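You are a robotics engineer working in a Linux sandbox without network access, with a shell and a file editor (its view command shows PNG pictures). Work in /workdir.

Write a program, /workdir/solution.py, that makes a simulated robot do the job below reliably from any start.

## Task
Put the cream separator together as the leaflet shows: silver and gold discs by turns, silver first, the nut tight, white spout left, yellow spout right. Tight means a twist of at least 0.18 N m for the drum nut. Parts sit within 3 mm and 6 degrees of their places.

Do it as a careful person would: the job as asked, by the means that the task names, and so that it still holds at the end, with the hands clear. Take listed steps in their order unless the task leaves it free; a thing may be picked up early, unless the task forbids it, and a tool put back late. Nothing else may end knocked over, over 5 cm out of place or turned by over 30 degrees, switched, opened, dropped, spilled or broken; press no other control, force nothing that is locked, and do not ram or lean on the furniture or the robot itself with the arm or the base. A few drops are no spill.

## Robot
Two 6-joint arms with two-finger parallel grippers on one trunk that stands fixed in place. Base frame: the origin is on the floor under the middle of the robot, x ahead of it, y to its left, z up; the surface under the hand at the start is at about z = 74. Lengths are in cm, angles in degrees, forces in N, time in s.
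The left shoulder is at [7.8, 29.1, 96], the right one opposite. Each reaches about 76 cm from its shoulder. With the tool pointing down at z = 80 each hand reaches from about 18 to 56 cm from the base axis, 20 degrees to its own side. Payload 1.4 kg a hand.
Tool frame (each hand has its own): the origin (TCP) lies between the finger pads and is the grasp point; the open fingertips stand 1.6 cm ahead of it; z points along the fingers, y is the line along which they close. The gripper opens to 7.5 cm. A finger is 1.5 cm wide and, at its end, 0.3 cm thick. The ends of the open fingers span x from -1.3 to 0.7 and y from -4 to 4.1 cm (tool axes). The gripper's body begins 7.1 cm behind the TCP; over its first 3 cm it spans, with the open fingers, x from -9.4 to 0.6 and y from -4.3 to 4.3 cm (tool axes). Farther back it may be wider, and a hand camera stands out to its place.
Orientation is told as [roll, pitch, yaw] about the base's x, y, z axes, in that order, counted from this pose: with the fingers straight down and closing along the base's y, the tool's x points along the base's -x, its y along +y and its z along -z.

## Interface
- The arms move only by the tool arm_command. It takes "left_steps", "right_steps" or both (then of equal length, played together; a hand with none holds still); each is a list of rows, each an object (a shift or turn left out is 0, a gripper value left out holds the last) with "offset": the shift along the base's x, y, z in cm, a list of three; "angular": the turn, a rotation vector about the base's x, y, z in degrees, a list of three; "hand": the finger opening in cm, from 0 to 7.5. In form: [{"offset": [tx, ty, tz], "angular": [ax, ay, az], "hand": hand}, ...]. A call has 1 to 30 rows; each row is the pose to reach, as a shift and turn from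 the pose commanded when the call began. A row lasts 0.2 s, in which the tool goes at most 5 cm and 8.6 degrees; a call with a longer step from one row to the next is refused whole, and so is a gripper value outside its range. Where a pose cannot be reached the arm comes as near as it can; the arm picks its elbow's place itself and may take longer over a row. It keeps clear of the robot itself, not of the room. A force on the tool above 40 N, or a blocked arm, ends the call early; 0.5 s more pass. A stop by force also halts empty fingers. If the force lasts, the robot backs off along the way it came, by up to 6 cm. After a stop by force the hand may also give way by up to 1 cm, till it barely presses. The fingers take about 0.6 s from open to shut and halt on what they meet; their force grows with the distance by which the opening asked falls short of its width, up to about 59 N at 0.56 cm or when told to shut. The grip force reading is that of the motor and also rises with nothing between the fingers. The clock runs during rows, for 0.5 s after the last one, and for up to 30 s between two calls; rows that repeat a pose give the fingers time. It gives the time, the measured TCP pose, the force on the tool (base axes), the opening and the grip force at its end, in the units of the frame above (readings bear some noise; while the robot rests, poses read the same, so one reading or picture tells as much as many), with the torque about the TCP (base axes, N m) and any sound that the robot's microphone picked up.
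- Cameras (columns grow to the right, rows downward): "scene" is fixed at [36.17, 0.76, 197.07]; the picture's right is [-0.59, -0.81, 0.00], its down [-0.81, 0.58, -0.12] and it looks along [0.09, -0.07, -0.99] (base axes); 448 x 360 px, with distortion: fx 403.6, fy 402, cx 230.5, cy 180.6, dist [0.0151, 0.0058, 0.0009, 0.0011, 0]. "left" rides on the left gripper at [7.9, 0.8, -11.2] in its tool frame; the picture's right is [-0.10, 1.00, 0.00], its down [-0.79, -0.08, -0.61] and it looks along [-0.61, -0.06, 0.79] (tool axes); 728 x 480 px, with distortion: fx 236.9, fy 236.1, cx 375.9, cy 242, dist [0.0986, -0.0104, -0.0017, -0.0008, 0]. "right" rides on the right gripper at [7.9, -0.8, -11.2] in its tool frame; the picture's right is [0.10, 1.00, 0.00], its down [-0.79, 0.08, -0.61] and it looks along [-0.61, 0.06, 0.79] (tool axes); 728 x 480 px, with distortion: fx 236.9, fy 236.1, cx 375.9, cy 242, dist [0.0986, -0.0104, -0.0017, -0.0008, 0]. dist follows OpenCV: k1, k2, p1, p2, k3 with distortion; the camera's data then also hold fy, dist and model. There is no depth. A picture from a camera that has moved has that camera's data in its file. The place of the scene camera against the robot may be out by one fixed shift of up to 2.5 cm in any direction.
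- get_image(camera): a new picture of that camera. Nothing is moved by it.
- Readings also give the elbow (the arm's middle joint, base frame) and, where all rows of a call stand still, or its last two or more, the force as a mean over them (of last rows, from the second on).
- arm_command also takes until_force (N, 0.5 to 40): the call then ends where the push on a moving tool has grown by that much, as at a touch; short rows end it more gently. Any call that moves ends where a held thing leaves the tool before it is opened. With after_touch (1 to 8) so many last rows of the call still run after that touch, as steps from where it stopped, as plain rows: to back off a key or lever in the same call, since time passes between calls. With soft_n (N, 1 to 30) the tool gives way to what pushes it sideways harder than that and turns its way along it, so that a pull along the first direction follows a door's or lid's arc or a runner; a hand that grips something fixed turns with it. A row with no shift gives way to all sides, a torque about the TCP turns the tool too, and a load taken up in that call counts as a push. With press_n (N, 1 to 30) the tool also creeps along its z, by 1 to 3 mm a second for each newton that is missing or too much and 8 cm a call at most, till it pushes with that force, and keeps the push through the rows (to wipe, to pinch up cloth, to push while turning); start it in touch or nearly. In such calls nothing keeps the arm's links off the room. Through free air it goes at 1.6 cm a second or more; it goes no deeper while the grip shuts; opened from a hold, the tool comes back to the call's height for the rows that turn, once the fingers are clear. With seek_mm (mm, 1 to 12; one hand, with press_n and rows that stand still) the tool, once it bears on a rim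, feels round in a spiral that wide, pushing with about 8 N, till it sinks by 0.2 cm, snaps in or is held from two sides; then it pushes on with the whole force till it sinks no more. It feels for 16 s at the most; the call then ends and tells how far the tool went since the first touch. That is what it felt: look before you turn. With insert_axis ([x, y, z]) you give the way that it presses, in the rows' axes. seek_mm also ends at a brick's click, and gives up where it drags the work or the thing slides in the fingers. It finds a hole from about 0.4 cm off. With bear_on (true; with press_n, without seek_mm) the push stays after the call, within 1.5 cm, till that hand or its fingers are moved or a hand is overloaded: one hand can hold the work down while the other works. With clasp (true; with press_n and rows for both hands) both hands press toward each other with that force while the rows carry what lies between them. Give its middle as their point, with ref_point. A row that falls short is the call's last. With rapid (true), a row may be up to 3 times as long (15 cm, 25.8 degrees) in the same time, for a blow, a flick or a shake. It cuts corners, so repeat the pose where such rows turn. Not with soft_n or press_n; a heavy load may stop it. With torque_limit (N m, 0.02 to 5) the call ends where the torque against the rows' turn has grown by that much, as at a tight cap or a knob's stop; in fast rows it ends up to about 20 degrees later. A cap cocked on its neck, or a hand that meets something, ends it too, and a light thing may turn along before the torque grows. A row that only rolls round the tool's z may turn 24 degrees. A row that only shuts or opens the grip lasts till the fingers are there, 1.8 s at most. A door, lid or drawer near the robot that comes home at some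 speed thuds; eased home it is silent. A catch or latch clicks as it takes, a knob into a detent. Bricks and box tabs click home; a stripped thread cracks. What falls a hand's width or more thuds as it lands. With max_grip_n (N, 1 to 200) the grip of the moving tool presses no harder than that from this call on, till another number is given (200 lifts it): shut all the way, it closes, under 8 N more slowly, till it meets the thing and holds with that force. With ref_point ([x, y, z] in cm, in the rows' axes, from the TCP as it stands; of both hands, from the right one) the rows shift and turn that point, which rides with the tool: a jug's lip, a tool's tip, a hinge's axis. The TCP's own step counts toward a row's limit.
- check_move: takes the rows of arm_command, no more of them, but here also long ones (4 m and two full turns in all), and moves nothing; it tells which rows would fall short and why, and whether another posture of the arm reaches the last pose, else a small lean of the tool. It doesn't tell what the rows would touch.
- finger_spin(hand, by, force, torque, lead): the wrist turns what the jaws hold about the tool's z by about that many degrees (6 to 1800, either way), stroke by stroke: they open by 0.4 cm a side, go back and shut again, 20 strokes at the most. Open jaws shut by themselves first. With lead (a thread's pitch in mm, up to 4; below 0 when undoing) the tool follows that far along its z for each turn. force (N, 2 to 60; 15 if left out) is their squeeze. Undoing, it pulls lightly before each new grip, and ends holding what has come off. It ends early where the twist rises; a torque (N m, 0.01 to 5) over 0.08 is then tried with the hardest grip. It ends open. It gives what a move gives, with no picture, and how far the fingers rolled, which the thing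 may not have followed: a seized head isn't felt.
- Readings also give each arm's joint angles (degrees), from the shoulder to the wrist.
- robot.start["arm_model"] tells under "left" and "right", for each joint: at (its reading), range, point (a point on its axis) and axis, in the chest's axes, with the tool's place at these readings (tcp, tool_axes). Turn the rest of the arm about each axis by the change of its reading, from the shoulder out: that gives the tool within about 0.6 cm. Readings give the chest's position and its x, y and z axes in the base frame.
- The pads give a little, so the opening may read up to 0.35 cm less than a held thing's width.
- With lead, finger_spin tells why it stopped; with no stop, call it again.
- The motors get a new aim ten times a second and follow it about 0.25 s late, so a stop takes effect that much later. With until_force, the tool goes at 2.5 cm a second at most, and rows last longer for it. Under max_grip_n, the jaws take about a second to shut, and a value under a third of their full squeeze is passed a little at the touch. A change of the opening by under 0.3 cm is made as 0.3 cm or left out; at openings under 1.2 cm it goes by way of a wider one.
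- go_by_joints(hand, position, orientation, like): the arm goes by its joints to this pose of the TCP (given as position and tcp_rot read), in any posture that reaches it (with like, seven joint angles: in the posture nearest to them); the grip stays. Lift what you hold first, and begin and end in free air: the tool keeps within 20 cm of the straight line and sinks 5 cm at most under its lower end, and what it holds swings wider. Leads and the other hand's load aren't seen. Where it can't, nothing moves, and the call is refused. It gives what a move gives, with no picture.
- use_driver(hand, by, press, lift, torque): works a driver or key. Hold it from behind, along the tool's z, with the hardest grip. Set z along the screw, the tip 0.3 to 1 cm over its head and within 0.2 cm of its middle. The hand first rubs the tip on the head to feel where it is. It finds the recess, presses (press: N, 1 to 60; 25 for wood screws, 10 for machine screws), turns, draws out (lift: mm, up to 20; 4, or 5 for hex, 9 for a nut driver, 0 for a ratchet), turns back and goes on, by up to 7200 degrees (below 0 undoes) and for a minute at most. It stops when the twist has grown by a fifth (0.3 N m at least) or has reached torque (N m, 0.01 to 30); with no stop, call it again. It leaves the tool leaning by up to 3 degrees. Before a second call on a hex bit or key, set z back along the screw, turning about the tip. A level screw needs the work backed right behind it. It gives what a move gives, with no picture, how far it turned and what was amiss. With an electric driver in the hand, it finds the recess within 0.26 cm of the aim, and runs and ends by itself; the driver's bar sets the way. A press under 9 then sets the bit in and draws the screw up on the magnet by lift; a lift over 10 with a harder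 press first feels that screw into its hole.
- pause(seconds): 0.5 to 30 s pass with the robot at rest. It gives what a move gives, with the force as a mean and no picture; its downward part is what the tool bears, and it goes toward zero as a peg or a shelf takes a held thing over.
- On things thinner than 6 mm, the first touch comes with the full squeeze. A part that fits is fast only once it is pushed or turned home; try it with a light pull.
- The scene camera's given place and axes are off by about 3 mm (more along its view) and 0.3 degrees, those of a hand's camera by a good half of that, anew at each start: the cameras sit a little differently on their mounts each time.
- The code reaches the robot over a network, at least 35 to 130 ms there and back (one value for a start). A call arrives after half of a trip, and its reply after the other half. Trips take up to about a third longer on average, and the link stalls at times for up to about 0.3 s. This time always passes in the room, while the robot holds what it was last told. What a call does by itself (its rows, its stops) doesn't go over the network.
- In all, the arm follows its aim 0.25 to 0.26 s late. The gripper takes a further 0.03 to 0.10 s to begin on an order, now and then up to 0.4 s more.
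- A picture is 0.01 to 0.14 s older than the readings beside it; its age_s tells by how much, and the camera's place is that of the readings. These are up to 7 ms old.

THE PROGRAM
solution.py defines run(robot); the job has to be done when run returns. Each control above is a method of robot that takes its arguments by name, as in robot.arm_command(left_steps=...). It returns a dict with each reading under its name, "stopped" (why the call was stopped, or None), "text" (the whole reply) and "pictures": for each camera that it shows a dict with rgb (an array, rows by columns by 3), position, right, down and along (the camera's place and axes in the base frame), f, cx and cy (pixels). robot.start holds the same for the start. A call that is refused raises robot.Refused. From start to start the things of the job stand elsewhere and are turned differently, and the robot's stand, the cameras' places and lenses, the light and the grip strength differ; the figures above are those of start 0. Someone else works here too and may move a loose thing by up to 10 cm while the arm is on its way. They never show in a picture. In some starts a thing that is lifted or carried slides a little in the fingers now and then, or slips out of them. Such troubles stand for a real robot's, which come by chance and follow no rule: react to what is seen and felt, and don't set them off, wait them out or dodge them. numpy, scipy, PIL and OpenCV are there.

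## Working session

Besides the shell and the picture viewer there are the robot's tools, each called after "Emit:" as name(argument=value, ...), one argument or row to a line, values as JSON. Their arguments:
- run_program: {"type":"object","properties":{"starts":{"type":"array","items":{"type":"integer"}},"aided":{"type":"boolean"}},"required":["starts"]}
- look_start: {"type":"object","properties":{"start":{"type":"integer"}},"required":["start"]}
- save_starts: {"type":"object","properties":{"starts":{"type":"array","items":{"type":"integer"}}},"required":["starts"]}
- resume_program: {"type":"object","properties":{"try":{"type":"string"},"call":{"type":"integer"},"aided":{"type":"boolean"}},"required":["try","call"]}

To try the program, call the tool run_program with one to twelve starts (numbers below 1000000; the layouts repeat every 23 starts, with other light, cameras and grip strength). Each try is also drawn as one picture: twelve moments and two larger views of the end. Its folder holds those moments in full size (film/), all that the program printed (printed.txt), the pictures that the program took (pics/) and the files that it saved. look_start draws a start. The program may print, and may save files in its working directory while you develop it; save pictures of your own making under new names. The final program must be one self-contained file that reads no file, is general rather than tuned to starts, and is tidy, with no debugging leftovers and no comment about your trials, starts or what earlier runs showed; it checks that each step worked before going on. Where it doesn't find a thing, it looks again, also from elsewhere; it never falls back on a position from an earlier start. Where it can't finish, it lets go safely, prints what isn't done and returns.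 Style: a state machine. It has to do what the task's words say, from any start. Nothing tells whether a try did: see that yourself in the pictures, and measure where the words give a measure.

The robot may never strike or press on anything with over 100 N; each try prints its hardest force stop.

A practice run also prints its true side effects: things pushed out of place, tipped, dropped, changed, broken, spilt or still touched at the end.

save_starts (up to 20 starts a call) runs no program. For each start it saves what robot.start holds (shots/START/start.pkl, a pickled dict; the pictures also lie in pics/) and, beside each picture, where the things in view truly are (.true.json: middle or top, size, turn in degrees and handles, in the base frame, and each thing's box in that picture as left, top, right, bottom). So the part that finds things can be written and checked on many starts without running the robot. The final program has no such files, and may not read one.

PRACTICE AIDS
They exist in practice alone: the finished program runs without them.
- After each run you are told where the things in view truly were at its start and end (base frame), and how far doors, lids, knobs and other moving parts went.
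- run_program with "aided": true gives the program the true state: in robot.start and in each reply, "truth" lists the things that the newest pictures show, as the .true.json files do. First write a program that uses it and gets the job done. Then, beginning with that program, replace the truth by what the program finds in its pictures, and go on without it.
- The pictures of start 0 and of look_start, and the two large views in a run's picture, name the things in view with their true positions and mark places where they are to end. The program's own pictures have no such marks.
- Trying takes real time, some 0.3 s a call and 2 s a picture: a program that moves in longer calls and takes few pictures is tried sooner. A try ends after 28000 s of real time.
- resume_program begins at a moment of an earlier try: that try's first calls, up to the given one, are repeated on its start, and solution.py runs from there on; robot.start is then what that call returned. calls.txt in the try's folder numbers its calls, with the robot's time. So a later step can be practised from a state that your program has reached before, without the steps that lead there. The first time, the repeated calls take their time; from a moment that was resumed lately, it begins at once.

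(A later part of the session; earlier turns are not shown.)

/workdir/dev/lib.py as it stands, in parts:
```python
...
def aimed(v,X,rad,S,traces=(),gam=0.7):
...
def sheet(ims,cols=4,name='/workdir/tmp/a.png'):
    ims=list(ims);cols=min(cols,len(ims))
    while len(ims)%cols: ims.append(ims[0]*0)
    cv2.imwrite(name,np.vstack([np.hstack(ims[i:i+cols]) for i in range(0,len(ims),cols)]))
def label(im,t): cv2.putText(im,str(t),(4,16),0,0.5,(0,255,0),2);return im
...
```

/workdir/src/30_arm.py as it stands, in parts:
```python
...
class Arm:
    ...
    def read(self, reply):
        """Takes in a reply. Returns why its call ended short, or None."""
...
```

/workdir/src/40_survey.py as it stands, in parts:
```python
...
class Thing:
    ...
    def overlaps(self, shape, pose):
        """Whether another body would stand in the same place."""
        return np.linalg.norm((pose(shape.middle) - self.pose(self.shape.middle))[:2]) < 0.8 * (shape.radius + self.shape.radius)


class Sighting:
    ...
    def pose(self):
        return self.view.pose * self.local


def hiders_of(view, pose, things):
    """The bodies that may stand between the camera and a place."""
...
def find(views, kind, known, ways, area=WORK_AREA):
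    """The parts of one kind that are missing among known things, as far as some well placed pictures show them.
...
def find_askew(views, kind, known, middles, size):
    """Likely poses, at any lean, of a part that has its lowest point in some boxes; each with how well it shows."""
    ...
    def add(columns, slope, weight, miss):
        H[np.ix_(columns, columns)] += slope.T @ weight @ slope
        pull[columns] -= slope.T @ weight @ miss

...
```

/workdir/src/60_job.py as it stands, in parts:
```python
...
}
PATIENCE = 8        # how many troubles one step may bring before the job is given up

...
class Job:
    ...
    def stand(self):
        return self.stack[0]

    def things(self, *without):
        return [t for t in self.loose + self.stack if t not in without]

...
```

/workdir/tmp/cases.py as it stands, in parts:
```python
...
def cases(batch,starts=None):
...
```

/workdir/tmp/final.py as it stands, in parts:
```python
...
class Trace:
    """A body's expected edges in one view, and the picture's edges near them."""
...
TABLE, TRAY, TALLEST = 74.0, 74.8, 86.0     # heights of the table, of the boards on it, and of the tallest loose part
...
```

```bash
cd /workdir; cat src/30_arm*; cat tmp/cases.py; cat dev/lib.py; cat dev/rec.py; cat dev/mk.sh
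```

```text
# ---------------------------------------------------------------- the arms

STIFFNESS = np.degrees([5, 5, 5, 0.5, 0.27, 0.17])    # N m per radian
PLAY = np.radians([0.03, 0.25, 0.14, 0.5, 0.46, 0.5])    # how far friction keeps each joint behind its command ...
GRIND = np.radians([0, 0, 0, 0.15, 0.1, 0])              # ... and how much farther for each N m that it bears
SAG = np.radians([0, 0, 0, 0.2, 0.3, 0])                 # how far it gives for each N m of the arm's own weight
MARGINS = np.radians([[5, 5], [5, 5], [44, 5], [3, 3], [12, 12], [4, 4]])
BORNE = np.array([[10], [8], [5], [8]]) * (np.arange(6) <= [[1], [2], [3], [5]])    # N of each link that each joint bears
DRIFT = np.radians(1.0)     # how far a joint's error can follow the posture in one row
FINGER_LINES = [[(0.49, 4.12, 1.53), (0.54, 4.53, -1.02), (0.54, 5.69, -3.82)],
                [(-0.56, 3.81, 1.63), (-2.17, 3.89, 0.24), (-3.76, 4.06, -1.12)]]
FINGERS = Shape([(0, 0, 0), (0.01, 0, 0), (0, 0.01, 0)], lines=[
    (np.multiply(a, (1, side, 1)), np.multiply(b, (1, side, 1)), 1.0)
    for line in FINGER_LINES for a, b in zip(line, line[1:]) for side in (-1, 1)])
# Balls (x, z, radius) that make up a finger, and (x, y, z, radius) for the rest of the hand, in tool axes.
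FINGER_BALLS = np.array([(0.55, 1.45, .15), (-0.3, 1.45, .15), (0.5, 0.5, .25), (-1.3, 0.5, .25), (0.3, -0.7, .4), (-1.3, -0.7, .4),
                         (-2.7, -0.8, .4), (0, -2.2, .65), (-2, -2.2, .65), (-4.1, -2.3, .65), (-0.3, -4, 1), (-2.4, -4, 1),
                         (-4.5, -4, 1), (-6.6, -4.3, 1), (-0.5, -6, 1.2), (-3, -6, 1.2), (-5.6, -6, 1.2), (-8.4, -5.4, 1.2)])
HAND_BALLS = np.array([(x, y, -8.6, 1.7) for x in (-1, -4.4, -7.8) for y in (-3.3, 0, 3.3)]
                      + [(-4.4, 0, -12, 3.3), (-4.4, 0, -16.7, 3.6), (1.5, 0, -12.2, 0.9), (4, 0, -12.2, 0.9),
                         (6.2, 0, -12.2, 1.1), (8.6, 0, -12.1, 2.3)])


def placed(balls, pose):
    return np.c_[pose(balls[:, :3]), balls[:, 3]]


def jacobian(tool, points, axes):
    """The tool's shift and turn per turn of each joint."""
    return np.vstack([np.cross(axes, tool.p - points).T, axes.T])


def turn_between(a, b, axis):
    """The angle about an axis from one vector to another."""
    return np.arctan2(axis @ cross(a, b), a @ b - (a @ axis) * (b @ axis))


class Arm:
    """One arm: its kinematics, how the true hand differs from the readings, and its motions."""

    def __init__(self, robot, hand):
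        self.robot, self.hand = robot, hand
        self.side = 1 if hand == "left" else -1
        start, model = robot.start, robot.start["arm_model"][hand]
        chest = Pose(start["chest position"], squared_up(start["chest axes"]))
        used = [i for i, (low, high) in enumerate(model["range"]) if high > low]
        self.home = np.radians(model["at"])[used]
        self.limits = np.radians(model["range"])[used] + MARGINS * [1, -1]
        self.points = chest(np.array(model["point"])[used])
        self.axes = unit(np.array(model["axis"])[used]) @ chest.R.T
        self.home_tool = chest * Pose(model["tcp"], squared_up(model["tool_axes"]))
        self.wrist = self.points[5] + self.axes[5] * ((self.points[4] - self.points[5]) @ self.axes[5])
        self.offsets, self.flex, self.shift = np.zeros(6), np.zeros(6), np.zeros(3)
        self.q = self.sent = self.joints(self.read_pose(start))
        self.adrift = False     # whether the commanded pose is in doubt
        self.opening, self.squeeze = start[hand + "_grip_width"], 0.0
        self.force, self.torque = np.zeros(3), np.zeros(3)
        self.lens = View(start["pictures"][hand], hand, 7.5)
        self.mount = self.read_pose(start).inverse() * self.lens.pose
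        self.lens.pose = Pose()
        self.load = self.hold = None    # the thing in the hand, and its pose in tool axes

    # ---- kinematics

    def chain(self, q):
        """The tool's pose, and each joint's point and axis, at some joint angles."""
        moved, points, axes = Pose(), [], []
        for point, axis, angle in zip(self.points, self.axes, q - self.home):
            points.append(moved(point))
            axes.append(moved.R @ axis)
            R = turn(axis * angle)
            moved = moved * Pose(point - R @ point, R)
        return moved * self.home_tool, np.array(points), np.array(axes)

    def joints(self, pose):
        """The joint angles that give a tool pose, or None beyond the arm's length."""
        (p1, p2, p3, p4, _, _), (a1, a2, _, _, a5, a6) = self.points, self.axes
        motion = pose * self.home_tool.inverse()
        d1 = turn_between(self.wrist - p1, motion(self.wrist) - p1, a1)
        back = turn(-a1 * d1)
        R = back @ motion.R
        sense = np.sign(a2 @ cross(a5, a6))
        d5 = np.arcsin(np.clip(sense * a2 @ R @ a6, -1, 1)) - np.arcsin(sense * a2 @ a6)
        pitch = turn_between(turn(a5 * d5) @ a6, R @ a6, a2)
        d6 = turn_between(a5, (turn(a2 * pitch) @ turn(a5 * d5)).T @ R @ a5, a6)
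        reach = back @ (motion(self.wrist) - p1) + p1 - turn(a2 * pitch) @ (self.wrist - p4) - p2
        upper, fore = p3 - p2, p4 - p3
        bend = (reach @ reach - upper @ upper - fore @ fore) / (2 * np.sqrt((upper @ upper) * (fore @ fore)))
        if abs(bend) > 1:
            return None
        bent = turn_between(upper, fore, a2)
        d3 = np.sign(bent) * np.arccos(bend) - bent
        d2 = turn_between(upper + turn(a2 * d3) @ fore, reach, a2)
        return wrap(self.home + [d1, d2, d3, pitch - d2 - d3, d5, d6], 2 * np.pi)

    @staticmethod
    def weight_torques(tool, points, axes):
        """About how hard the arm's own weight turns each joint (N m)."""
        centres = np.array([(points[1] + points[2]) / 2, (points[2] + points[3]) / 2, points[4], tool((-4.4, 0, -9))])
        levers = centres[:, None] - points
        return (BORNE * (levers[..., 0] * axes[:, 1] - levers[..., 1] * axes[:, 0])).sum(0) / 100

    def errors(self, q):
        """How far the joints truly are from some readings: by their zeros, their flex and a shift of the tool."""
        chain = self.chain(q)
        return self.offsets + self.flex * self.weight_torques(*chain) + np.linalg.solve(jacobian(*chain), np.r_[self.shift, 0, 0, 0])

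    def true_chain(self, q):
        return self.chain(q + self.errors(q))

    def pose_at(self, q):
        return self.true_chain(q)[0]

    @property
    def pose(self):
        return self.pose_at(self.q)

    def solve(self, pose, slack=0.0):
        """The readings at which the tool truly has a pose, or None if it can't get there."""
        true = q = self.joints(pose)
        for _ in range(8):
            if true is None or self.room(q) < -20:
                return None
            q, last = true - self.errors(np.clip(q, *(self.limits + [-0.05, 0.05]).T)), q
            if abs(q - last).max() < 0.002:
                break
        return q if self.room(q) > -slack else None

    def room(self, q):
        """Degrees to the nearest joint limit."""
        return np.degrees(min((q - self.limits[:, 0]).min(), (self.limits[:, 1] - q).min()))

    def outward(self, point):
        return heading(np.asarray(point) - self.points[0])

    def balls(self, q, opening=None, loaded=True):
        """Centres and radii of balls that cover the fingers, the hand, the forearm and the load."""
        tool, points, _ = self.true_chain(q)
        x, z, r = FINGER_BALLS.T
        half = (self.opening if opening is None else opening) / 2
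        hand = [np.c_[x, side * (half + r), z, r] for side in (-1, 1)] + [HAND_BALLS + [0, 0, 0, 0.5]]
        if loaded and self.load:
            hand.append(placed(self.load.shape.balls, self.hold))
        links = np.vstack([np.linspace(points[2], points[3], 5), points[4]])
        return np.vstack([placed(np.vstack(hand), tool), np.c_[links, np.full(6, 4.0)]])

    # ---- motion

    def read_pose(self, reply):
        R = Rotation.from_euler("xyz", reply[self.hand + "_tcp_rot"], degrees=True).as_matrix()
        return Pose(reply[self.hand + "_position"], R @ TOOL_DOWN)

    def read(self, reply):
        """Takes in a reply. Returns why its call ended short, or None."""
        self.q = self.joints(self.read_pose(reply))
        self.opening, self.squeeze = reply[self.hand + "_grip_width"], reply[self.hand + "_gripper_force"]
        self.force, self.torque = np.array(reply[self.hand + "_ft_force"]), np.array(reply[self.hand + "_torque"])
        stopped = reply.get("stopped") or next((key for key in reply if "out of reach" in key), None)
        if stopped:
            self.sent, self.adrift = self.q, True
        return stopped

    def take_up(self):
        """In free air: commands the pose outright. Rows count from the last command, and their small errors add up."""
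        pose = self.chain(self.sent)[0]
        angles = Rotation.from_matrix(pose.R @ TOOL_DOWN).as_euler("xyz", degrees=True)
        with suppress(self.robot.Refused):
            reply = self.robot.go_by_joints(hand=self.hand, position=pose.p.tolist(), orientation=angles.tolist(),
                                            like=np.insert(np.degrees(self.sent), 2, 0).tolist())
            self.adrift = False
            self.read(reply)

    def send(self, path, opening=None, hold=0, **options):
        """Plays a path of commanded joint angles. Returns why it was stopped, or None."""
        path = list(path) + [path[-1]] * hold
        for first in range(0, len(path), 30):
            origin, rows = self.chain(self.sent)[0], []
            for q in path[first:first + 30]:
                pose = self.chain(q)[0]
                rows.append({"offset": (pose.p - origin.p).tolist(), "angular": np.degrees(turn_vector(pose.R @ origin.R.T)).tolist()})
                if opening is not None:
                    rows[-1]["hand"] = float(opening)
            reply = self.robot.arm_command(**{self.hand + "_steps": rows}, **options)
            self.sent = path[first:first + 30][-1]
            if stopped := self.read(reply):
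                return stopped
        return None

    def steps(self, a, b, stride):
        """Joint angles from a (left out) to b, so close that the tool goes a stride (cm) at most in each step."""
        samples = np.linspace(a, b, 2 + int(abs(b - a).max() / 0.15))
        poses, drift = [self.chain(q)[0] for q in samples], abs(np.diff([self.errors(q) for q in samples], axis=0)).max()
        longest = max(max(np.linalg.norm(p.p - o.p), np.degrees(np.linalg.norm(turn_vector(p.R @ o.R.T))) / 2)
                      for p, o in zip(poses, poses[1:]))
        return list(np.linspace(a, b, int(np.ceil((len(poses) - 1) * max(longest / stride, drift / DRIFT) + 1e-6)) + 1)[1:])

    def follow(self, goals, stride=3.0, pull=np.zeros(6), **options):
        """Goes through some readings. The commands lead by each joint's friction, and by its give under the load and
        under a pull (N and N cm)."""
        path, at = [self.sent], self.q
        for goal in goals:
            tool, points, axes = self.chain(goal)
            torques, own = pull @ jacobian(tool, points, axes) / 100, self.weight_torques(tool, points, axes)
            if self.load:
                torques += np.cross(axes, (tool * self.hold)(self.load.shape.middle) - points)[:, 2] * WEIGHTS.get(self.load.kind, 0) / 100
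            friction = (PLAY + GRIND * abs(torques - own)) * np.clip((goal - at) / np.radians(0.15), -1, 1)
            lead = friction + torques / STIFFNESS - SAG * own
            for q in self.steps(at, goal, stride):
                path += self.steps(path[-1], q + lead, 4.0)
            at = goal
        return self.send(path[1:], **options)

    def line(self, pose, start=None):
        """Readings along the straight way to a pose."""
        start = start or self.pose
        size = max(np.linalg.norm(pose.p - start.p) / 2.5, np.degrees(np.linalg.norm(turn_vector(pose.R @ start.R.T))) / 8)
        goals = [self.solve(start.toward(pose, share), 2.5) for share in np.linspace(0, 1, int(size) + 2)[1:]]
        if any(q is None for q in goals):
            raise NoWay(f"the {self.hand} arm can't reach {np.round(pose.p, 1)}")
        return goals

    def glide(self, pose, stride=1.0, **options):
        return self.follow(self.line(pose), stride, **options)

    def move(self, pose, stride=1.0, **options):
        """Goes straight to a pose, where nothing ought to stop it."""
        stopped = self.glide(pose, stride, **options)
        if stopped:
            raise Trouble(f"the {self.hand} arm was stopped: {stopped}")

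    def settle(self, pose, tolerance=0.15, point=(0, 0, 0)):
        """Goes to a pose in free air, and again until a point in tool axes has got there."""
        for _ in range(3):
            self.move(pose, hold=1)
            if np.linalg.norm((self.pose(point) - pose(point)) * [1, 1, 0.5]) < tolerance:
                return

    def seek(self):
        """Presses down and feels round for a hole. Returns how far the tool sank after it first touched."""
        reply = self.robot.arm_command(**{self.hand + "_steps": [{}, {}]}, press_n=6, seek_mm=5, insert_axis=[0, 0, -1])
        self.read(reply)
        self.sent, self.adrift = self.q, True
        return -reply.get(f"the {self.hand} tool went since the first touch", (0, 0, 0))[2]

    def holds(self):
        """Whether the fingers still press on the load."""
        return self.load is not None and self.squeeze > 4 and self.opening > max(0.1, 0.3 * PINCHES[self.load.kind].width)

    def grip(self, opening, force=200):
        """Opens or shuts the fingers; where a push from the side halts them, they get another go."""
        for _ in range(3):
            if not self.send([self.sent], opening, hold=1, max_grip_n=force):
                return

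    def look(self):
        """A picture, with the camera placed as well as the arm knows it."""
        view = View(self.robot.get_image(camera=self.hand)["pictures"][self.hand], self.hand, self.opening)
        view.arm, view.q, view.pose = self, self.q, self.pose * self.mount
        return view

    def find_fingers(self, views):
        """Sets the camera's place on the hand from the open fingers in some pictures."""
        blend = copy.copy(views[0])
        rows = zip(*(view.tone for view in views))
        blend.tone = np.array([np.percentile(np.minimum(row, 0.6 * FINE), 70, axis=0).astype(np.int16) for row in rows])
        blend.free, blend.pose = np.ones_like(blend.free), self.mount
        fit = Fit(blend, [(FINGERS, Pose())], Pose(), spread(0.25, 0.25, 0.05, 0.05), turned=True, blurs=(4, 3, 2, 1.3, 1, 1))
        if fit.match > 0.5:
            self.mount = fit.pose.inverse() * self.mount
import sys;sys.path.insert(0,'/workdir/dev')
from lib import *
import re
def cases(batch,starts=None):
    for run in sorted(glob.glob('/workdir/runs/%s_*'%batch)):
        if starts and run[-3:] not in starts: continue
        L=open(run+'/log.txt').read().split('\n');d=None
        for j,l in enumerate(L):
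            m=re.match(r'(\d+) STATE search (\d+) pic (\d+)',l)
            if not m: continue
            d=d or pickle.load(open(run+'/data.pkl','rb'))
            n,i=int(m[1]),int(m[3])
            job=load_ck(run,n)
            V=[]
            for p in d['pics'][i:i+4]:
                v=View(p['pic'],p['cam'],p['opening']);v.pose=Pose(*p['pose']);V.append(v)
            yield run[-3:],n,i,job,V,(L[j+1] if 'refound' in L[j+1] else '')
import pickle,json,sys,glob,time,os
for f in sorted(glob.glob('/workdir/src/*.py')): exec(compile(open(f).read(),f,'exec'))
np.set_printoptions(suppress=True,linewidth=200,precision=2)
_vi=View.__init__
def _vinit(s,p,*a): _vi(s,p,*a);s.rgb=p["rgb"]
View.__init__=_vinit
NAMES={'cream separator stand':'stand','drum foot':'foot','silver cone disc':'silver','gold cone disc':'gold','blue neck disc':'neck','drum hood':'hood','white milk spout':'white','yellow cream spout':'yellow','float chamber':'chamber'}
def conv(t):
    k=NAMES[t['name']];p=np.array(t['centre'],float);p[2]=t['foot_top_z'][0];y=t['yaw']
    if k=='white': y+=180
    if k=='stand': y+=90
    if k in('white','yellow'): p-=3.85*level(y)
    if k=='stand': p-=3.0*level(y)
    return [k,Pose(p,spin(y)),t]
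def truth(s):
    T={}
    for c in ['scene','left','right']:
        for t in json.load(open(f'/workdir/shots/{s}/pics/000_{c}.true.json'))['things']: T[tuple(t['centre'])]=t
    return [conv(t) for t in T.values()]
def loadviews(run):
    d=pickle.load(open(run+'/data.pkl','rb'));V=[]
    for p in d['pics']:
        h=p['cam'];v=View(p['pic'],h if h!='scene' else None,p['read'].get(h+'_grip_width'));v.hand=h;v.read=p['read'];v.given=v.pose;V.append(v)
    return V,d
def aimed(v,X,rad,S,traces=(),gam=0.7):
    C=v.pose.p;d=np.array(X)-C;D=np.linalg.norm(d);z=d/D
    x=unit(np.cross(z,UP));y=np.cross(z,x)
    g=(np.arange(S)-S/2+.5)/(S/2)*rad/D;a,b=np.meshgrid(g,g)
    m=v.project(C+z+a[...,None]*x+b[...,None]*y).astype(np.float32)
    im=cv2.remap(v.rgb[:,:,::-1].copy(),m,None,cv2.INTER_CUBIC);im=(255*(im/255.)**gam).astype(np.uint8)
    for P in traces:
        c=(P-C)@np.array([x,y,z]).T;uv=c[:,:2]/c[:,2:]*D/rad*S/2+S/2-.5
        for u in uv: cv2.circle(im,(int(u[0]*8),int(u[1]*8)),7,(255,0,255),-1,cv2.LINE_AA,3)
    return im
def sheet(ims,cols=4,name='/workdir/tmp/a.png'):
    ims=list(ims);cols=min(cols,len(ims))
    while len(ims)%cols: ims.append(ims[0]*0)
    cv2.imwrite(name,np.vstack([np.hstack(ims[i:i+cols]) for i in range(0,len(ims),cols)]))
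def label(im,t): cv2.putText(im,str(t),(4,16),0,0.5,(0,255,0),2);return im
def replay(run,n=None):
    d=pickle.load(open(run+'/data.pkl','rb'))
    class R: start=d['start']
    arms={h:Arm(R,h) for h in('left','right')};V=[]
    for p in d['pics'][:n]:
        if p['cam']=='scene': V.append(View(p['pic']));continue
        a=arms[p['cam']];R.get_image=staticmethod(lambda camera:{'pictures':{camera:p['pic']}});a.opening=p['read'][a.hand+'_grip_width'];a.q=a.joints(a.read_pose(p['read']));V.append(a.look());V[-1].read=p['read'];V[-1].truth=p['truth']
    return list(arms.values()),V,d
_src=open('/workdir/src/40_survey.py').read()
_c=_src[_src.index('def calibrate'):_src.index('def refit')].replace('def calibrate','def anchored').replace("            add(columns_of[thing], np.eye(6)","""            if hasattr(thing,'true'):
                off[:2]=(thing.pose.p-thing.true.p)[:2];firm[:2]=.06**-2
                if thing.kind not in('gold','silver','hood','stand','foot'): firm[:3]=[10,10,1]
            elif thing.kind in('bowl','plug'): firm[2]=1
            add(columns_of[thing], np.eye(6)""")
exec(_c)
def attach(T,G):
    for t in T:
        g=min([g for g in G if g[0]==t.kind],key=lambda g:np.linalg.norm(g[1].p-t.pose.p),default=None)
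        if g and np.linalg.norm(g[1].p-t.pose.p)<3 and angle_between(UP,t.pose.axis)<3: t.true=g[1]
def geofit(items,shape,fixed=(),blur=1.,free=0.):
    # items (view,pose,hiders); ties equal coordinates; per-item free shift with sd `free`
    pr=shape.profile;idx={};M=np.array([[idx.setdefault(('r',r),len(idx)),idx.setdefault(('z',z),len(idx))] for r,z,w in pr]);keys=list(idx);n=len(keys)
    H=np.diag([1e8 if k[1]==0 or k in fixed else 100. for k in keys]);g=np.zeros(n);ms=[]
    for v,P,hd in items:
        t=Trace(v,shape,P,2.5*blur+.5,hd)
        if len(t.weights)<15: continue
        ms.append(t.hits()/t.weights.sum())
        G=np.zeros((len(t.weights),n));i0=np.floor(t.places).astype(int);u=t.places-i0;i1=(i0+1)%len(M)
        rad=unit(P.inverse()(t.points)*[1,1,0])@P.R.T;jr=(rad*t.slope).sum(1);jz=t.slope@P.axis;ar=np.arange(len(u))
        for ii,ww in((i0,1-u),(i1,u)): np.add.at(G,(ar,M[ii,0]),ww*jr);np.add.at(G,(ar,M[ii,1]),ww*jz)
        m,w=t.pull(np.zeros(len(u)),blur);w=w/np.maximum(t.weights,.05)*(t.weights>0)/blur**2;J=np.c_[G,t.slope];A=J.T@(J*w[:,None]);b=J.T@(w*m)
        K=A[:n,n:]@np.linalg.inv(A[n:,n:]+np.eye(3)/max(free,1e-4)**2);H+=A[:n,:n]-K@A[n:,:n];g+=b[:n]-K@b[n:]
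    x=np.linalg.solve(H,g);pr=pr.copy();pr[:,:2]+=x[M];return Shape(pr,shape.colour),np.mean(ms)
def evidence(items,shape,px=45,pad=.5,zmin=-.7):
    r=np.arange(0.2,shape.radius+pad,1/px);z=np.arange(shape.height+pad,zmin,-1/px);r,z=np.meshgrid(r,z)
    acc=np.zeros(r.shape);cnt=np.zeros(r.shape)+3
    for v,P,*_ in items:
        gx,gy=(cv2.Sobel(v.tone,cv2.CV_32F,*d,scale=1.5/8) for d in((1,0),(0,1)))
        T=np.dstack([(gx*gx).sum(2),(gx*gy).sum(2),(gy*gy).sum(2)])/((v.tone[...,0]+.3)**2)[...,None]
        wv=(15/np.linalg.norm(v.pose.p-P.p))**2
        for a in np.random.rand()+np.arange(0,6.28,.2):
            c,s=np.cos(a),np.sin(a);X=P(np.dstack([r*c,r*s,z])[::3,::3]);uv=v.project(X)
            t=v.project(X+P.R@[-.02*s,.02*c,0])-uv;t/=np.linalg.norm(t,axis=2,keepdims=True)+1e-9
            ok=v.sees(uv)
            if ok.mean()<.8: continue
            big=lambda m:cv2.warpAffine(m.astype(np.float32),np.array([[3,0,0],[0,3,0.]]),r.shape[::-1],borderMode=cv2.BORDER_REPLICATE)
            uv=big(uv);t=big(t);S=v.lookup(T,uv)
            gn=S[...,0]*t[...,1]**2-2*S[...,1]*t[...,0]*t[...,1]+S[...,2]*t[...,0]**2
            e=np.minimum(np.sqrt(np.maximum(2*gn-S[...,0]-S[...,2],0)),.25);ok=big(ok)
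            acc+=wv*e*ok;cnt+=wv*ok
    e=(acc/cnt).astype(np.float32);e=e-0.7*cv2.GaussianBlur(e,(0,0),px/5);im=cv2.cvtColor((255*np.clip(e/e.max(),0,1)**.8).astype(np.uint8),cv2.COLOR_GRAY2BGR)
    f=lambda a,b:(int(round((a-.2)*px)),int(round((shape.height+pad-b)*px)))
    for a in np.arange(1,shape.radius+pad):
        for b in np.arange(0,shape.height+pad): cv2.circle(im,f(a,b),1,(0,200,0),-1)
    for a,b,w in shape.profile: cv2.circle(im,f(a,b),2,(255,0,255) if w else (255,128,0),-1)
    return im
def padcat(ims):
    H=max(i.shape[0] for i in ims);return np.hstack([np.pad(i,((H-i.shape[0],0),(0,4),(0,0)),constant_values=60) for i in ims])
def rows(R,name='/workdir/tmp/a.png'):
    W=max(r.shape[1] for r in R);cv2.imwrite(name,np.vstack([np.pad(r,((0,0),(0,W-r.shape[1]),(0,0))) for r in R]))
def strip(V):
    for v in V:
        v.__dict__.pop('grain',None)
NAMES.update({'drum nut':'nut','red float':'float','milk tank':'bowl','milk stopper':'plug'})
def tthings(T):
    T=T['things'] if isinstance(T,dict) else T
    return [t for t in T or [] if t['name'] in NAMES]
def tbase(t,axis=UP):
    k=NAMES[t['name']];y=t['yaw']+{'white':180,'stand':90}.get(k,0);R=turn_onto(UP,axis)@spin(y)
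    c=np.array(t['centre'],float)
    if t['tilt']==0: c[2]=(c[2]+np.mean(t['foot_top_z'])*2)/3
    return k,Pose(c-R@[{'white':3.85,'yellow':3.85,'stand':3.0}.get(k,0),0,t['size'][2]/2],R)
def closeups(*a): return list(stream(*a))
def stream(runs,states=None):
    for r in runs:
      for f in sorted(glob.glob(f'/workdir/runs/{r}*/data.pkl')):
        d=pickle.load(open(f,'rb'))
        for i,p in enumerate(d['pics']):
            if 'pose' not in p or p['state']=='survey' or (states and p['state'] not in states): continue
            v=View(p['pic'],p['cam'],p['opening']);v.pose=Pose(*p['pose']);v.p=p;v.name=f.split('/')[3][:3]+f.split('/')[3][9:]+':%d'%i;yield v
def load_ck(run,n):
    class U(pickle.Unpickler):
        def persistent_load(s,i): return None if i=='robot' else globals()[i[2:]] if i[0]=='c' else (SHAPES if i[0]=='s' else HOLDERS)[i[2:]]
    return U(open(glob.glob(f'/workdir/runs/{run}*/ck_{n}.pkl')[0],'rb')).load()
def note(*a,level=0): print(*['%.2f'%x if isinstance(x,float) else x for x in a])


import pickle, time, os, sys, glob, traceback, types
np.set_printoptions(suppress=True, linewidth=200, precision=2)
LOG=open('log.txt','w')
def note(*a,level=0):
    s=' '.join('%.2f'%x if isinstance(x,float) else str(x) for x in a)
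    LOG.write('%d %s\n'%(len(REC.log)+REC.base,s));LOG.flush()
    if level==0: print(s)
RAW=open('rgb.bin','wb')
class Kept:
    def __init__(s,a): s.at=RAW.tell();s.shape=a.shape;RAW.write(np.ascontiguousarray(a).tobytes());RAW.flush()
    def __reduce__(s): return np.memmap,(os.path.abspath('rgb.bin'),'uint8','r',s.at,s.shape)
class Rec:
    """dev only: records calls and pictures"""
    def __init__(s, robot):
        s.r=robot; s.start=robot.start; s.Refused=robot.Refused; s.log=[]; s.pics=[]; s.last=robot.start; s.base=0; s.drop=None
    def __getattr__(s, name):
        def f(**k):
            drop=name=='arm_command' and s.drop
            if drop:
                s.drop=None;key=[a for a in k if a.endswith('steps')][0];row,wide=drop
                k[key]=k[key][:row+2]
                for x in k[key][row:]: x['hand']=wide
            r=getattr(s.r,name)(**k)
            if drop and not r.get('stopped'): r['stopped']='practice drop in row %d'%row
            if 'left_position' in r: s.last=r
            s.log.append((name,k,{a:b for a,b in r.items() if a!='pictures'}))
            if name=='get_image': s.pics.append(dict(cam=k['camera'],pic=dict(r['pictures'][k['camera']],rgb=Kept(r['pictures'][k['camera']]['rgb'])),truth=r.get('truth'),call=len(s.log)+s.base,read={a:b for a,b in s.last.items() if a not in('pictures','truth')}))
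            return r
        return f
    def save(s, **more):
        pickle.dump(dict(log=s.log,pics=s.pics,start=s.start,**more),open('data.pkl','wb'))
class Pk(pickle.Pickler):
    def persistent_id(s,o):
        if o is REC: return 'robot'
        if isinstance(o,type) and o.__name__ in CLASSES: return 'c:'+o.__name__
        if isinstance(o,Shape):
            for k,v in SHAPES.items():
                if v is o: return 's:'+k
            for k,v in HOLDERS.items():
                if v is o: return 'h:'+k
class Upk(pickle.Unpickler):
    def persistent_load(s,i):
        return REC if i=='robot' else globals()[i[2:]] if i[0]=='c' else (SHAPES if i[0]=='s' else HOLDERS)[i[2:]]
CLASSES=('Job','Arm','Thing','Pose','View','Floor','Fit','Trace','Sighting','Step','Pinch')
_look=Arm.look
def look(self):
    v=_look(self);p=REC.pics[-1];p.update(pose=(v.pose.p,v.pose.R),tool=(self.pose.p,self.pose.R),opening=self.opening,state=JOB.state.__name__,n=len(JOB.stack),
        things=[(t.kind,t.pose.p,t.pose.R) for t in JOB.things()],held=self.load and (self.load.kind,self.hold.p,self.hold.R));v.index=len(REC.pics)-1
    return v
Arm.look=look
_fit=Fit.__init__
def fitinit(self,view,group,*a,**k):
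    _fit(self,view,group,*a,**k)
    if hasattr(view,'index') and JOB.state.__name__!='survey': REC.pics[view.index].setdefault('fits',[]).append((round(self.match,2),np.vstack([t.pixels for t in self.traces]).astype(np.float32)))
Fit.__init__=fitinit
_send=Arm.send
LAG=[]
INJECT=None;SEEN=set();RNG=None
def send(self,path,*a,**k):
    global RNG
    if INJECT and self.load and JOB.state.__name__=='carry' and JOB.step.bases and len(path)>10 and len(JOB.stack) not in SEEN:
        SEEN.add(len(JOB.stack));RNG=RNG or np.random.default_rng(int(abs(sum(REC.start['left_position']))*1000+abs(sum(REC.start['left_joint angles']))*10))
        if RNG.random()<INJECT(self.load.kind):
            row=int(np.clip(RNG.lognormal(np.log(6),0.65),1,min(len(path),30)-2))
            REC.drop=(row,float(min(7.5,PINCHES[self.load.kind].width+1.5)));note('DROP',self.load.kind,'row',row,'of',len(path),level=1)
    r=_send(self,path,*a,**k)
    if self.load and not r and JOB.state.__name__ in('carry','line_up'):
        tool,pts,ax=self.chain(self.q);LAG.append((self.load.kind,np.cross(ax,(tool*self.hold)(self.load.shape.middle)-pts)[:,2]/100/STIFFNESS,self.sent-self.q))
    return r
Arm.send=send
CK=('choose','recover');RESUME=None;STOP=None;HOOK=None
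def run(robot):
    global REC,JOB
    REC=Rec(robot)
    if RESUME:
        opts=[(Upk(open(glob.glob('/workdir/runs/%s*/ck_%d.pkl'%r)[0],'rb')).load(),r[1]) for r in (RESUME if isinstance(RESUME,list) else [RESUME])]
        JOB,REC.base=min(opts,key=lambda o:sum(np.linalg.norm(a.chain(a.q)[0].p-robot.start[a.hand+'_position']) for a in o[0].arms));del opts
    else: JOB=Job(REC)
    job=JOB
    if HOOK: HOOK(job)
    _set=Job.__setattr__
    def setter(self,k,v):
        _set(self,k,v)
        if k=='state' and v:
            n=len(REC.log)+REC.base
            if v.__name__ in CK: Pk(open('ck_%d.pkl'%n,'wb')).dump(self)
            note('STATE',v.__name__,len(self.stack),'pic',len(REC.pics),level=1)
            if STOP and STOP(self): _set(self,k,None)
    Job.__setattr__=setter
    try: job.run()
    except Exception: print(traceback.format_exc()[-900:])
    REC.save(lag=LAG);print('calls',len(REC.log),'pics',len(REC.pics),'cpu %.0f'%time.process_time(),'MB',__import__('resource').getrusage(0).ru_maxrss//1024)
#!/bin/bash
# mk.sh 'python lines'
cat /workdir/src/*.py /workdir/dev/rec.py > /workdir/solution.py; echo "$1" >> /workdir/solution.py; python3 -m py_compile /workdir/solution.py
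```

```bash
cd /workdir; export OMP_NUM_THREADS=1 OPENBLAS_NUM_THREADS=1; sed -i "s#job=load_ck(run,n)#job=load_ck(os.path.basename(run),n)#" tmp/cases.py; ls runs | grep ^060; ls runs/060_start179 | head -50; grep -n "STATE search\|refound\|DROP\|STATE recover" runs/060_start179/log.txt | head -60; cat runs/060_start179/printed.txt | tail -20
```

```text
060_start175
060_start176
060_start177
060_start178
060_start179
060_start180
060_start181
060_start182
060_start183
060_start184
060_start185
060_start186
calls.txt
ck_164.pkl
ck_196.pkl
ck_208.pkl
ck_210.pkl
ck_223.pkl
ck_250.pkl
ck_276.pkl
ck_303.pkl
ck_315.pkl
ck_317.pkl
ck_330.pkl
ck_359.pkl
ck_384.pkl
ck_410.pkl
ck_422.pkl
ck_424.pkl
ck_479.pkl
ck_481.pkl
ck_542.pkl
ck_544.pkl
ck_55.pkl
ck_605.pkl
data.pkl
film
film.png
log.txt
pics
printed.txt
rgb.bin
solution.py
131:207 DROP silver row 2 of 32
132:208 STATE recover 2 pic 52
134:210 STATE search 2 pic 52
135:219 refound silver [49.65 40.18 76.45] [0.59 0.12 0.8 ] from [51.55 38.49 85.76]
230:314 DROP gold row 10 of 38
231:315 STATE recover 5 pic 76
233:317 STATE search 5 pic 76
234:326 refound gold [48.69 39.97 75.9 ] [ 0.02 -0.01  1.  ] from [51.99 35.51 89.4 ]
330:421 DROP silver row 4 of 39
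331:422 STATE recover 8 pic 101
333:424 STATE search 8 pic 101
334:479 STATE recover 8 pic 127
336:481 STATE search 8 pic 127
337:542 STATE recover 8 pic 156
339:544 STATE search 8 pic 156
340:605 STATE recover 8 pic 185
stand at [35.51 -6.6  74.17] -0.22 goal [34.  -5.5] strokes 4
carry: the left arm was stopped on its way: practice drop in row 2
refound silver [49.65 40.18 76.45] [0.59 0.12 0.8 ] from [51.55 38.49 85.76]
carry: the left arm was stopped on its way: practice drop in row 10
refound gold [48.69 39.97 75.9 ] [ 0.02 -0.01  1.  ] from [51.99 35.51 89.4 ]
carry: the left arm was stopped on its way: practice drop in row 4
search: the silver wasn't found
search: the silver wasn't found
search: the silver wasn't found
calls 605 pics 185 cpu 206 MB 285
```

```bash
cd /workdir; export OMP_NUM_THREADS=1 OPENBLAS_NUM_THREADS=1; cat > tmp/t15.py <<'E'
exec(open('/workdir/tmp/cases.py').read())
seen=set()
for s,n,i,job,V,ref in cases('060'):
    t=job.lost[0]
    key=(s,len(job.stack),t.kind)
    print(s,n,i,t.kind,t.pose.p,'stack',len(job.stack),'troubles',job.troubles[len(job.stack)],'again' if key in seen else '',ref[ref.find('refound')+8:ref.find('from')] if ref else 'NOT FOUND')
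    seen.add(key)
E
python3 tmp/t15.py
```

```text
175 191 49 foot [34.84 -5.58 86.96] stack 1 troubles 1  NOT FOUND
175 258 79 foot [34.84 -5.58 86.96] stack 1 troubles 2 again foot [ 35.25 -44.    76.7 ] [ 0.01  1.   -0.07] 
175 332 112 foot [ 35.19 -44.1   76.73] stack 1 troubles 3 again foot [ 34.92 -44.02  77.65] [ 0.03  0.98 -0.19] 
176 215 53 foot [37.14  6.88 83.9 ] stack 1 troubles 1  foot [36.43  8.62 75.01] [0.01 0.   1.  ] 
176 474 107 gold [55.31 34.45 83.83] stack 9 troubles 1  gold [53.11 34.43 76.4 ] [0.54 0.19 0.82] 
176 790 167 white [ 46.63 -40.02  91.85] stack 14 troubles 1  white [ 50.89 -45.88  74.93] [0.01 0.01 1.  ] 
176 883 192 chamber [ 72.65 -25.11  91.23] stack 16 troubles 1  chamber [ 74.93 -29.01  74.46] [0.11 0.01 0.99] 
176 1035 230 bowl [ 54.75 -26.28  91.24] stack 18 troubles 1  bowl [ 55.87 -26.66  74.83] [ 0.01 -0.01  1.  ] 
177 198 49 foot [34.01 -5.82 87.11] stack 1 troubles 1  NOT FOUND
177 265 79 foot [34.01 -5.82 87.11] stack 1 troubles 2 again NOT FOUND
177 330 109 foot [34.01 -5.82 87.11] stack 1 troubles 3 again NOT FOUND
178 361 82 gold [43.2  -0.97 98.62] stack 7 troubles 1  gold [44.26  4.48 74.21] [ 0.01 -0.01  1.  ] 
178 443 101 gold [41.9  -4.99 94.11] stack 9 troubles 1  gold [48.4  -2.97 74.29] [ 0.02 -0.01  1.  ] 
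178 500 115 silver [52.53 10.23 84.9 ] stack 10 troubles 1  silver [54.93 13.05 74.49] [ 0.   -0.22  0.98] 
178 553 129 neck [38.26 22.84 83.84] stack 11 troubles 1  neck [36.13 26.73 76.22] [-0.22 -0.41  0.88] 
178 934 218 yellow [ 47.33 -27.94  84.94] stack 15 troubles 1  yellow [ 46.43 -27.59  74.67] [ 0.01 -0.    1.  ] 
178 1029 246 float [62.36 -5.6  92.97] stack 17 troubles 1  float [60.64 -5.46 74.03] [0.02 0.03 1.  ] 
178 1086 262 bowl [ 60.84 -50.16  89.61] stack 18 troubles 1  bowl [ 61.94 -54.71  74.73] [0. 0. 1.] 
179 210 52 silver [51.55 38.49 85.76] stack 2 troubles 1  silver [49.65 40.18 76.45] [0.59 0.12 0.8 ] 
179 317 76 gold [51.99 35.51 89.4 ] stack 5 troubles 1  gold [48.69 39.97 75.9 ] [ 0.02 -0.01  1.  ] 
179 424 101 silver [62.08 42.29 87.64] stack 8 troubles 1  NOT FOUND
179 481 127 silver [62.08 42.29 87.64] stack 8 troubles 2 again NOT FOUND
179 544 156 silver [62.08 42.29 87.64] stack 8 troubles 3 again NOT FOUND
180 262 62 gold [35.77 46.24 83.92] stack 3 troubles 1  gold [33.19 46.14 76.59] [0.56 0.23 0.79] 
180 369 87 silver [54.12 36.28 87.93] stack 6 troubles 1  silver [53.27 40.32 74.82] [ 0.02 -0.01  1.  ] 
180 469 110 gold [49.96 36.89 76.03] stack 9 troubles 1  gold [49.77 36.51 76.41] [0.37 0.56 0.74] 
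180 587 149 neck [39.13  6.84 93.28] stack 11 troubles 1  neck [47.11  0.53 74.15] [0.01 0.   1.  ] 
180 677 172 nut [37.15 34.46 82.24] stack 13 troubles 1  nut [34.45 37.09 75.01] [0.04 0.01 1.  ] 
180 981 232 chamber [ 59.16 -15.76  94.12] stack 16 troubles 1  chamber [ 61.04 -18.55  74.75] [ 0.02 -0.    1.  ] 
180 1104 265 bowl [ 54.31 -20.92  94.46] stack 18 troubles 1  bowl [ 58.88 -24.75  74.81] [ 0.   -0.01  1.  ] 
181 178 45 foot [39.83  1.83 89.96] stack 1 troubles 1  foot [39.75  5.66 74.77] [0.01 0.01 1.  ] 
181 344 83 silver [52.51 14.05 92.36] stack 6 troubles 1  silver [51.65 18.   76.28] [ 0.48 -0.34  0.81] 
181 484 117 gold [53.63 21.43 87.46] stack 9 troubles 1  gold [53.23 25.86 76.21] [ 0.41 -0.46  0.79] 
181 535 131 silver [46.41 -3.51 92.38] stack 10 troubles 1  silver [48.23 -2.11 74.27] [0.03 0.   1.  ] 
181 604 147 neck [ 34.77  -6.88 100.89] stack 11 troubles 1  NOT FOUND
181 669 176 neck [ 34.77  -6.88 100.89] stack 11 troubles 2 again NOT FOUND
181 732 205 neck [ 34.77  -6.88 100.89] stack 11 troubles 3 again NOT FOUND
182 289 67 silver [55.6  15.01 90.33] stack 4 troubles 1  silver [56.43 19.43 74.92] [ 0.02 -0.01  1.  ] 
182 856 181 float [ 35.65 -25.41  74.83] stack 17 troubles 1  float [ 43.84 -29.06  74.62] [ 0.   -0.03  1.  ] 
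182 917 199 bowl [ 60.93 -28.74  93.79] stack 18 troubles 1  bowl [ 62.22 -32.91  74.83] [-0.01 -0.02  1.  ] 
183 154 41 foot [41.06 -7.06 92.28] stack 1 troubles 1  foot [63.55  2.54 77.5 ] [-0.29  0.93 -0.23] 
183 243 76 foot [43.4   8.3  77.55] stack 1 troubles 2 again foot [43.21  8.51 77.64] [-0.24  0.94 -0.25] 
183 336 96 silver [52.75 27.23 87.3 ] stack 2 troubles 1  silver [51.47 30.96 74.73] [ 0. -0.  1.] 
183 419 115 silver [54.48  9.18 91.73] stack 4 troubles 1  silver [57.94  2.41 75.77] [ 0.01 -0.02  1.  ] 
183 501 135 silver [61.19 10.87 91.11] stack 6 troubles 1  NOT FOUND
183 562 163 silver [61.19 10.87 91.11] stack 6 troubles 2 again NOT FOUND
183 623 191 silver [61.19 10.87 91.11] stack 6 troubles 3 again NOT FOUND
184 292 68 silver [57.27 39.02 87.06] stack 6 troubles 1  silver [53.84 42.86 76.2 ] [ 0.01 -0.01  1.  ] 
184 347 83 gold [52.85 26.28 90.05] stack 7 troubles 1  gold [52.68 29.44 74.88] [ 0.02 -0.03  1.  ] 
184 402 97 silver [61.09 14.16 90.23] stack 8 troubles 1  silver [63.28 20.12 75.66] [0.06 0.32 0.95] 
185 207 53 foot [42.84 12.25 87.02] stack 1 troubles 1  foot [43.1  16.41 74.51] [ 0.01 -0.13  0.99] 
185 267 69 silver [46.47 43.   85.13] stack 2 troubles 1  silver [47.58 46.91 76.42] [ 0.03 -0.    1.  ] 
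186 290 69 silver [50.46 29.25 86.31] stack 2 troubles 1  silver [47.58 32.91 76.54] [0.62 0.03 0.78] 
186 353 85 gold [43.58 38.13 85.72] stack 3 troubles 1  gold [41.56 41.11 75.89] [-0.35  0.04  0.94] 
186 546 126 gold [41.71 41.16 75.82] stack 9 troubles 1  gold [41.7  41.25 74.95] [0.02 0.   1.  ] 
186 628 146 neck [43.52 16.26 84.34] stack 11 troubles 1  neck [41.64 19.76 75.11] [0.   0.01 1.  ] 
186 688 162 hood [49.8   4.5  87.08] stack 12 troubles 1  hood [51.27  8.87 75.02] [0.01 0.   1.  ] 
186 954 210 white [ 43.88 -52.79  83.93] stack 14 troubles 1  white [ 43.28 -52.43  75.03] [0.01 0.   1.  ] 
186 1026 230 yellow [ 51.17 -22.41  89.37] stack 15 troubles 1  yellow [ 53.16 -25.26  74.98] [ 0.03 -0.02  1.  ] 
186 1119 257 float [62.49 -4.48 89.8 ] stack 17 troubles 1  float [60.38 -5.38 74.09] [ 0.03 -0.01  1.  ] 
186 1245 285 bowl [ 51.85 -35.89  90.48] stack 18 troubles 1  bowl [ 53.32 -39.79  74.97] [ 0.01 -0.    1.  ] 
186 1272 294 bowl [ 56.15 -33.88  90.16] stack 18 troubles 2 again bowl [ 53.47 -26.94  74.86] [ 0.   -0.01  1.  ] 
```

```bash
cd /workdir; export OMP_NUM_THREADS=1 OPENBLAS_NUM_THREADS=1; cat > tmp/t16.py <<'E'
exec(open('/workdir/tmp/cases.py').read())
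want=set(sys.argv[1].split(','))
ims=[]
for s,n,i,job,V,ref in cases('060',{w[:3] for w in want}):
    if '%s:%d'%(s,n) not in want: continue
    t=job.lost[0];known=job.things()
    t0=time.process_time()
    near=np.linalg.norm((t.pose.p-job.stand.pose.p)[:2])<9
    F=find_askew(V,t.kind,known,[np.r_[t.pose.p[:2],TABLE+1.6]],(9,9,1.6))
    t1=time.process_time()
    if near:
        top=job.stack[-1].pose.p[2]+job.stack[-1].shape.height
        F+=find_askew(V,t.kind,known,[np.r_[job.stand.pose.p[:2],(TABLE+10+top)/2]],(4,4,(top-TABLE-10)/2))
    F.sort(key=lambda f:-f[0])
    print(s,n,t.kind,t.pose.p,'stand',job.stand.pose.p,'cpu %.0f %.0f'%(t1-t0,time.process_time()-t1),ref)
    for sc,f in F[:5]: print('   %.2f'%sc,f.pose.p,f.pose.axis,'low %.2f'%f.lowest,[o.kind for o in known if o.overlaps(*f.body)])
    f=F[0][1]
    for v in V:
        tr=Trace(v,f.shape,f.pose,2,hiders_of(v,f.pose,known))
        ims.append(label(aimed(v,f.pose(f.shape.middle),max(f.shape.extent*1.6,6),280,[tr.points]),'%s %.2f'%(s,F[0][0])))
sheet(ims,4)
E
python3 tmp/t16.py 175:191,177:198,179:424,181:604,183:501,185:267
```

```text
175 191 foot [34.84 -5.58 86.96] stand [34.41 -5.32 74.22] cpu 19 9 
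   0.73 [35.54 -6.56 85.44] [ 0.3  -0.26  0.92] low 84.17 ['stand']
   0.58 [35.68 -6.57 85.21] [ 0.3  -0.2   0.93] low 84.06 ['stand']
   0.54 [35.64 -6.53 85.84] [ 0.22 -0.37  0.9 ] low 84.47 ['stand']
   0.00 [36.77  1.92 85.56] [ 0.57  0.39 -0.73] low 78.19 []
   0.00 [36.33 -6.47 84.21] [ 0.11  0.46 -0.88] low 75.42 ['stand']
177 198 foot [34.01 -5.82 87.11] stand [33.81 -5.52 74.24] cpu 18 7 
   0.71 [34.27 -7.19 85.55] [ 0.14 -0.37  0.92] low 84.27 ['stand']
   0.71 [34.27 -7.21 85.59] [ 0.14 -0.37  0.92] low 84.34 ['stand']
   0.71 [34.27 -7.22 85.61] [ 0.13 -0.36  0.92] low 84.38 ['stand']
   0.71 [34.26 -7.2  85.52] [ 0.16 -0.36  0.92] low 84.27 ['stand']
   0.47 [33.94 -7.04 85.86] [ 0.27 -0.46  0.85] low 84.12 ['stand']
179 424 silver [62.08 42.29 87.64] stand [35.71 -6.84 74.17] cpu 25 0 
   0.64 [59.   45.67 76.61] [0.64 0.22 0.74] low 74.73 []
   0.63 [58.99 45.67 76.62] [0.64 0.22 0.74] low 74.74 []
   0.63 [59.   45.67 76.62] [0.63 0.22 0.74] low 74.74 []
   0.43 [59.28 45.52 76.11] [0.96 0.06 0.27] low 73.41 []
   0.42 [59.37 45.76 76.74] [-0.57 -0.19 -0.8 ] low 74.61 []
181 604 neck [ 34.77  -6.88 100.89] stand [34.81 -6.93 74.22] cpu 24 14 
   0.00 [29.18  3.21 77.01] [-0.11 -0.78 -0.62] low 74.29 []
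   0.00 [40.63 -2.86 76.72] [-0.56 -0.57 -0.6 ] low 74.05 ['stand']
   0.00 [40.29 -1.77 77.22] [-0.65  0.06 -0.76] low 74.28 ['stand']
   0.00 [33.12  2.44 77.36] [-0.08 -0.8  -0.6 ] low 74.68 []
   0.00 [29.11 -0.11 76.6 ] [0.1  0.77 0.63] low 74.38 []
183 501 silver [61.19 10.87 91.11] stand [37.93 -9.65 74.17] cpu 27 0 
   0.64 [62.71 14.24 76.62] [-0.28  0.66  0.7 ] low 74.62 ['silver']
   0.64 [62.7  14.24 76.66] [-0.28  0.66  0.7 ] low 74.66 ['silver']
   0.64 [62.72 14.24 76.66] [-0.29  0.66  0.7 ] low 74.65 ['silver']
   0.64 [62.71 14.24 76.66] [-0.28  0.66  0.7 ] low 74.65 ['silver']
   0.64 [62.72 14.24 76.67] [-0.29  0.66  0.7 ] low 74.66 ['silver']
185 267 silver [46.47 43.   85.13] stand [37.05 -2.51 74.26] cpu 22 0 276 refound silver [47.58 46.91 76.42] [ 0.03 -0.    1.  ] from [46.47 43.   85.13]
   0.77 [47.58 46.9  76.61] [ 0.01  0.01 -1.  ] low 74.89 []
   0.77 [47.58 46.9  76.61] [ 0.02  0.01 -1.  ] low 74.89 []
   0.77 [47.58 46.9  76.61] [ 0.01  0.01 -1.  ] low 74.89 []
   0.77 [47.58 46.9  76.61] [ 0.01  0.01 -1.  ] low 74.89 []
   0.77 [47.58 46.9  76.61] [ 0.01  0.01 -1.  ] low 74.89 []
```

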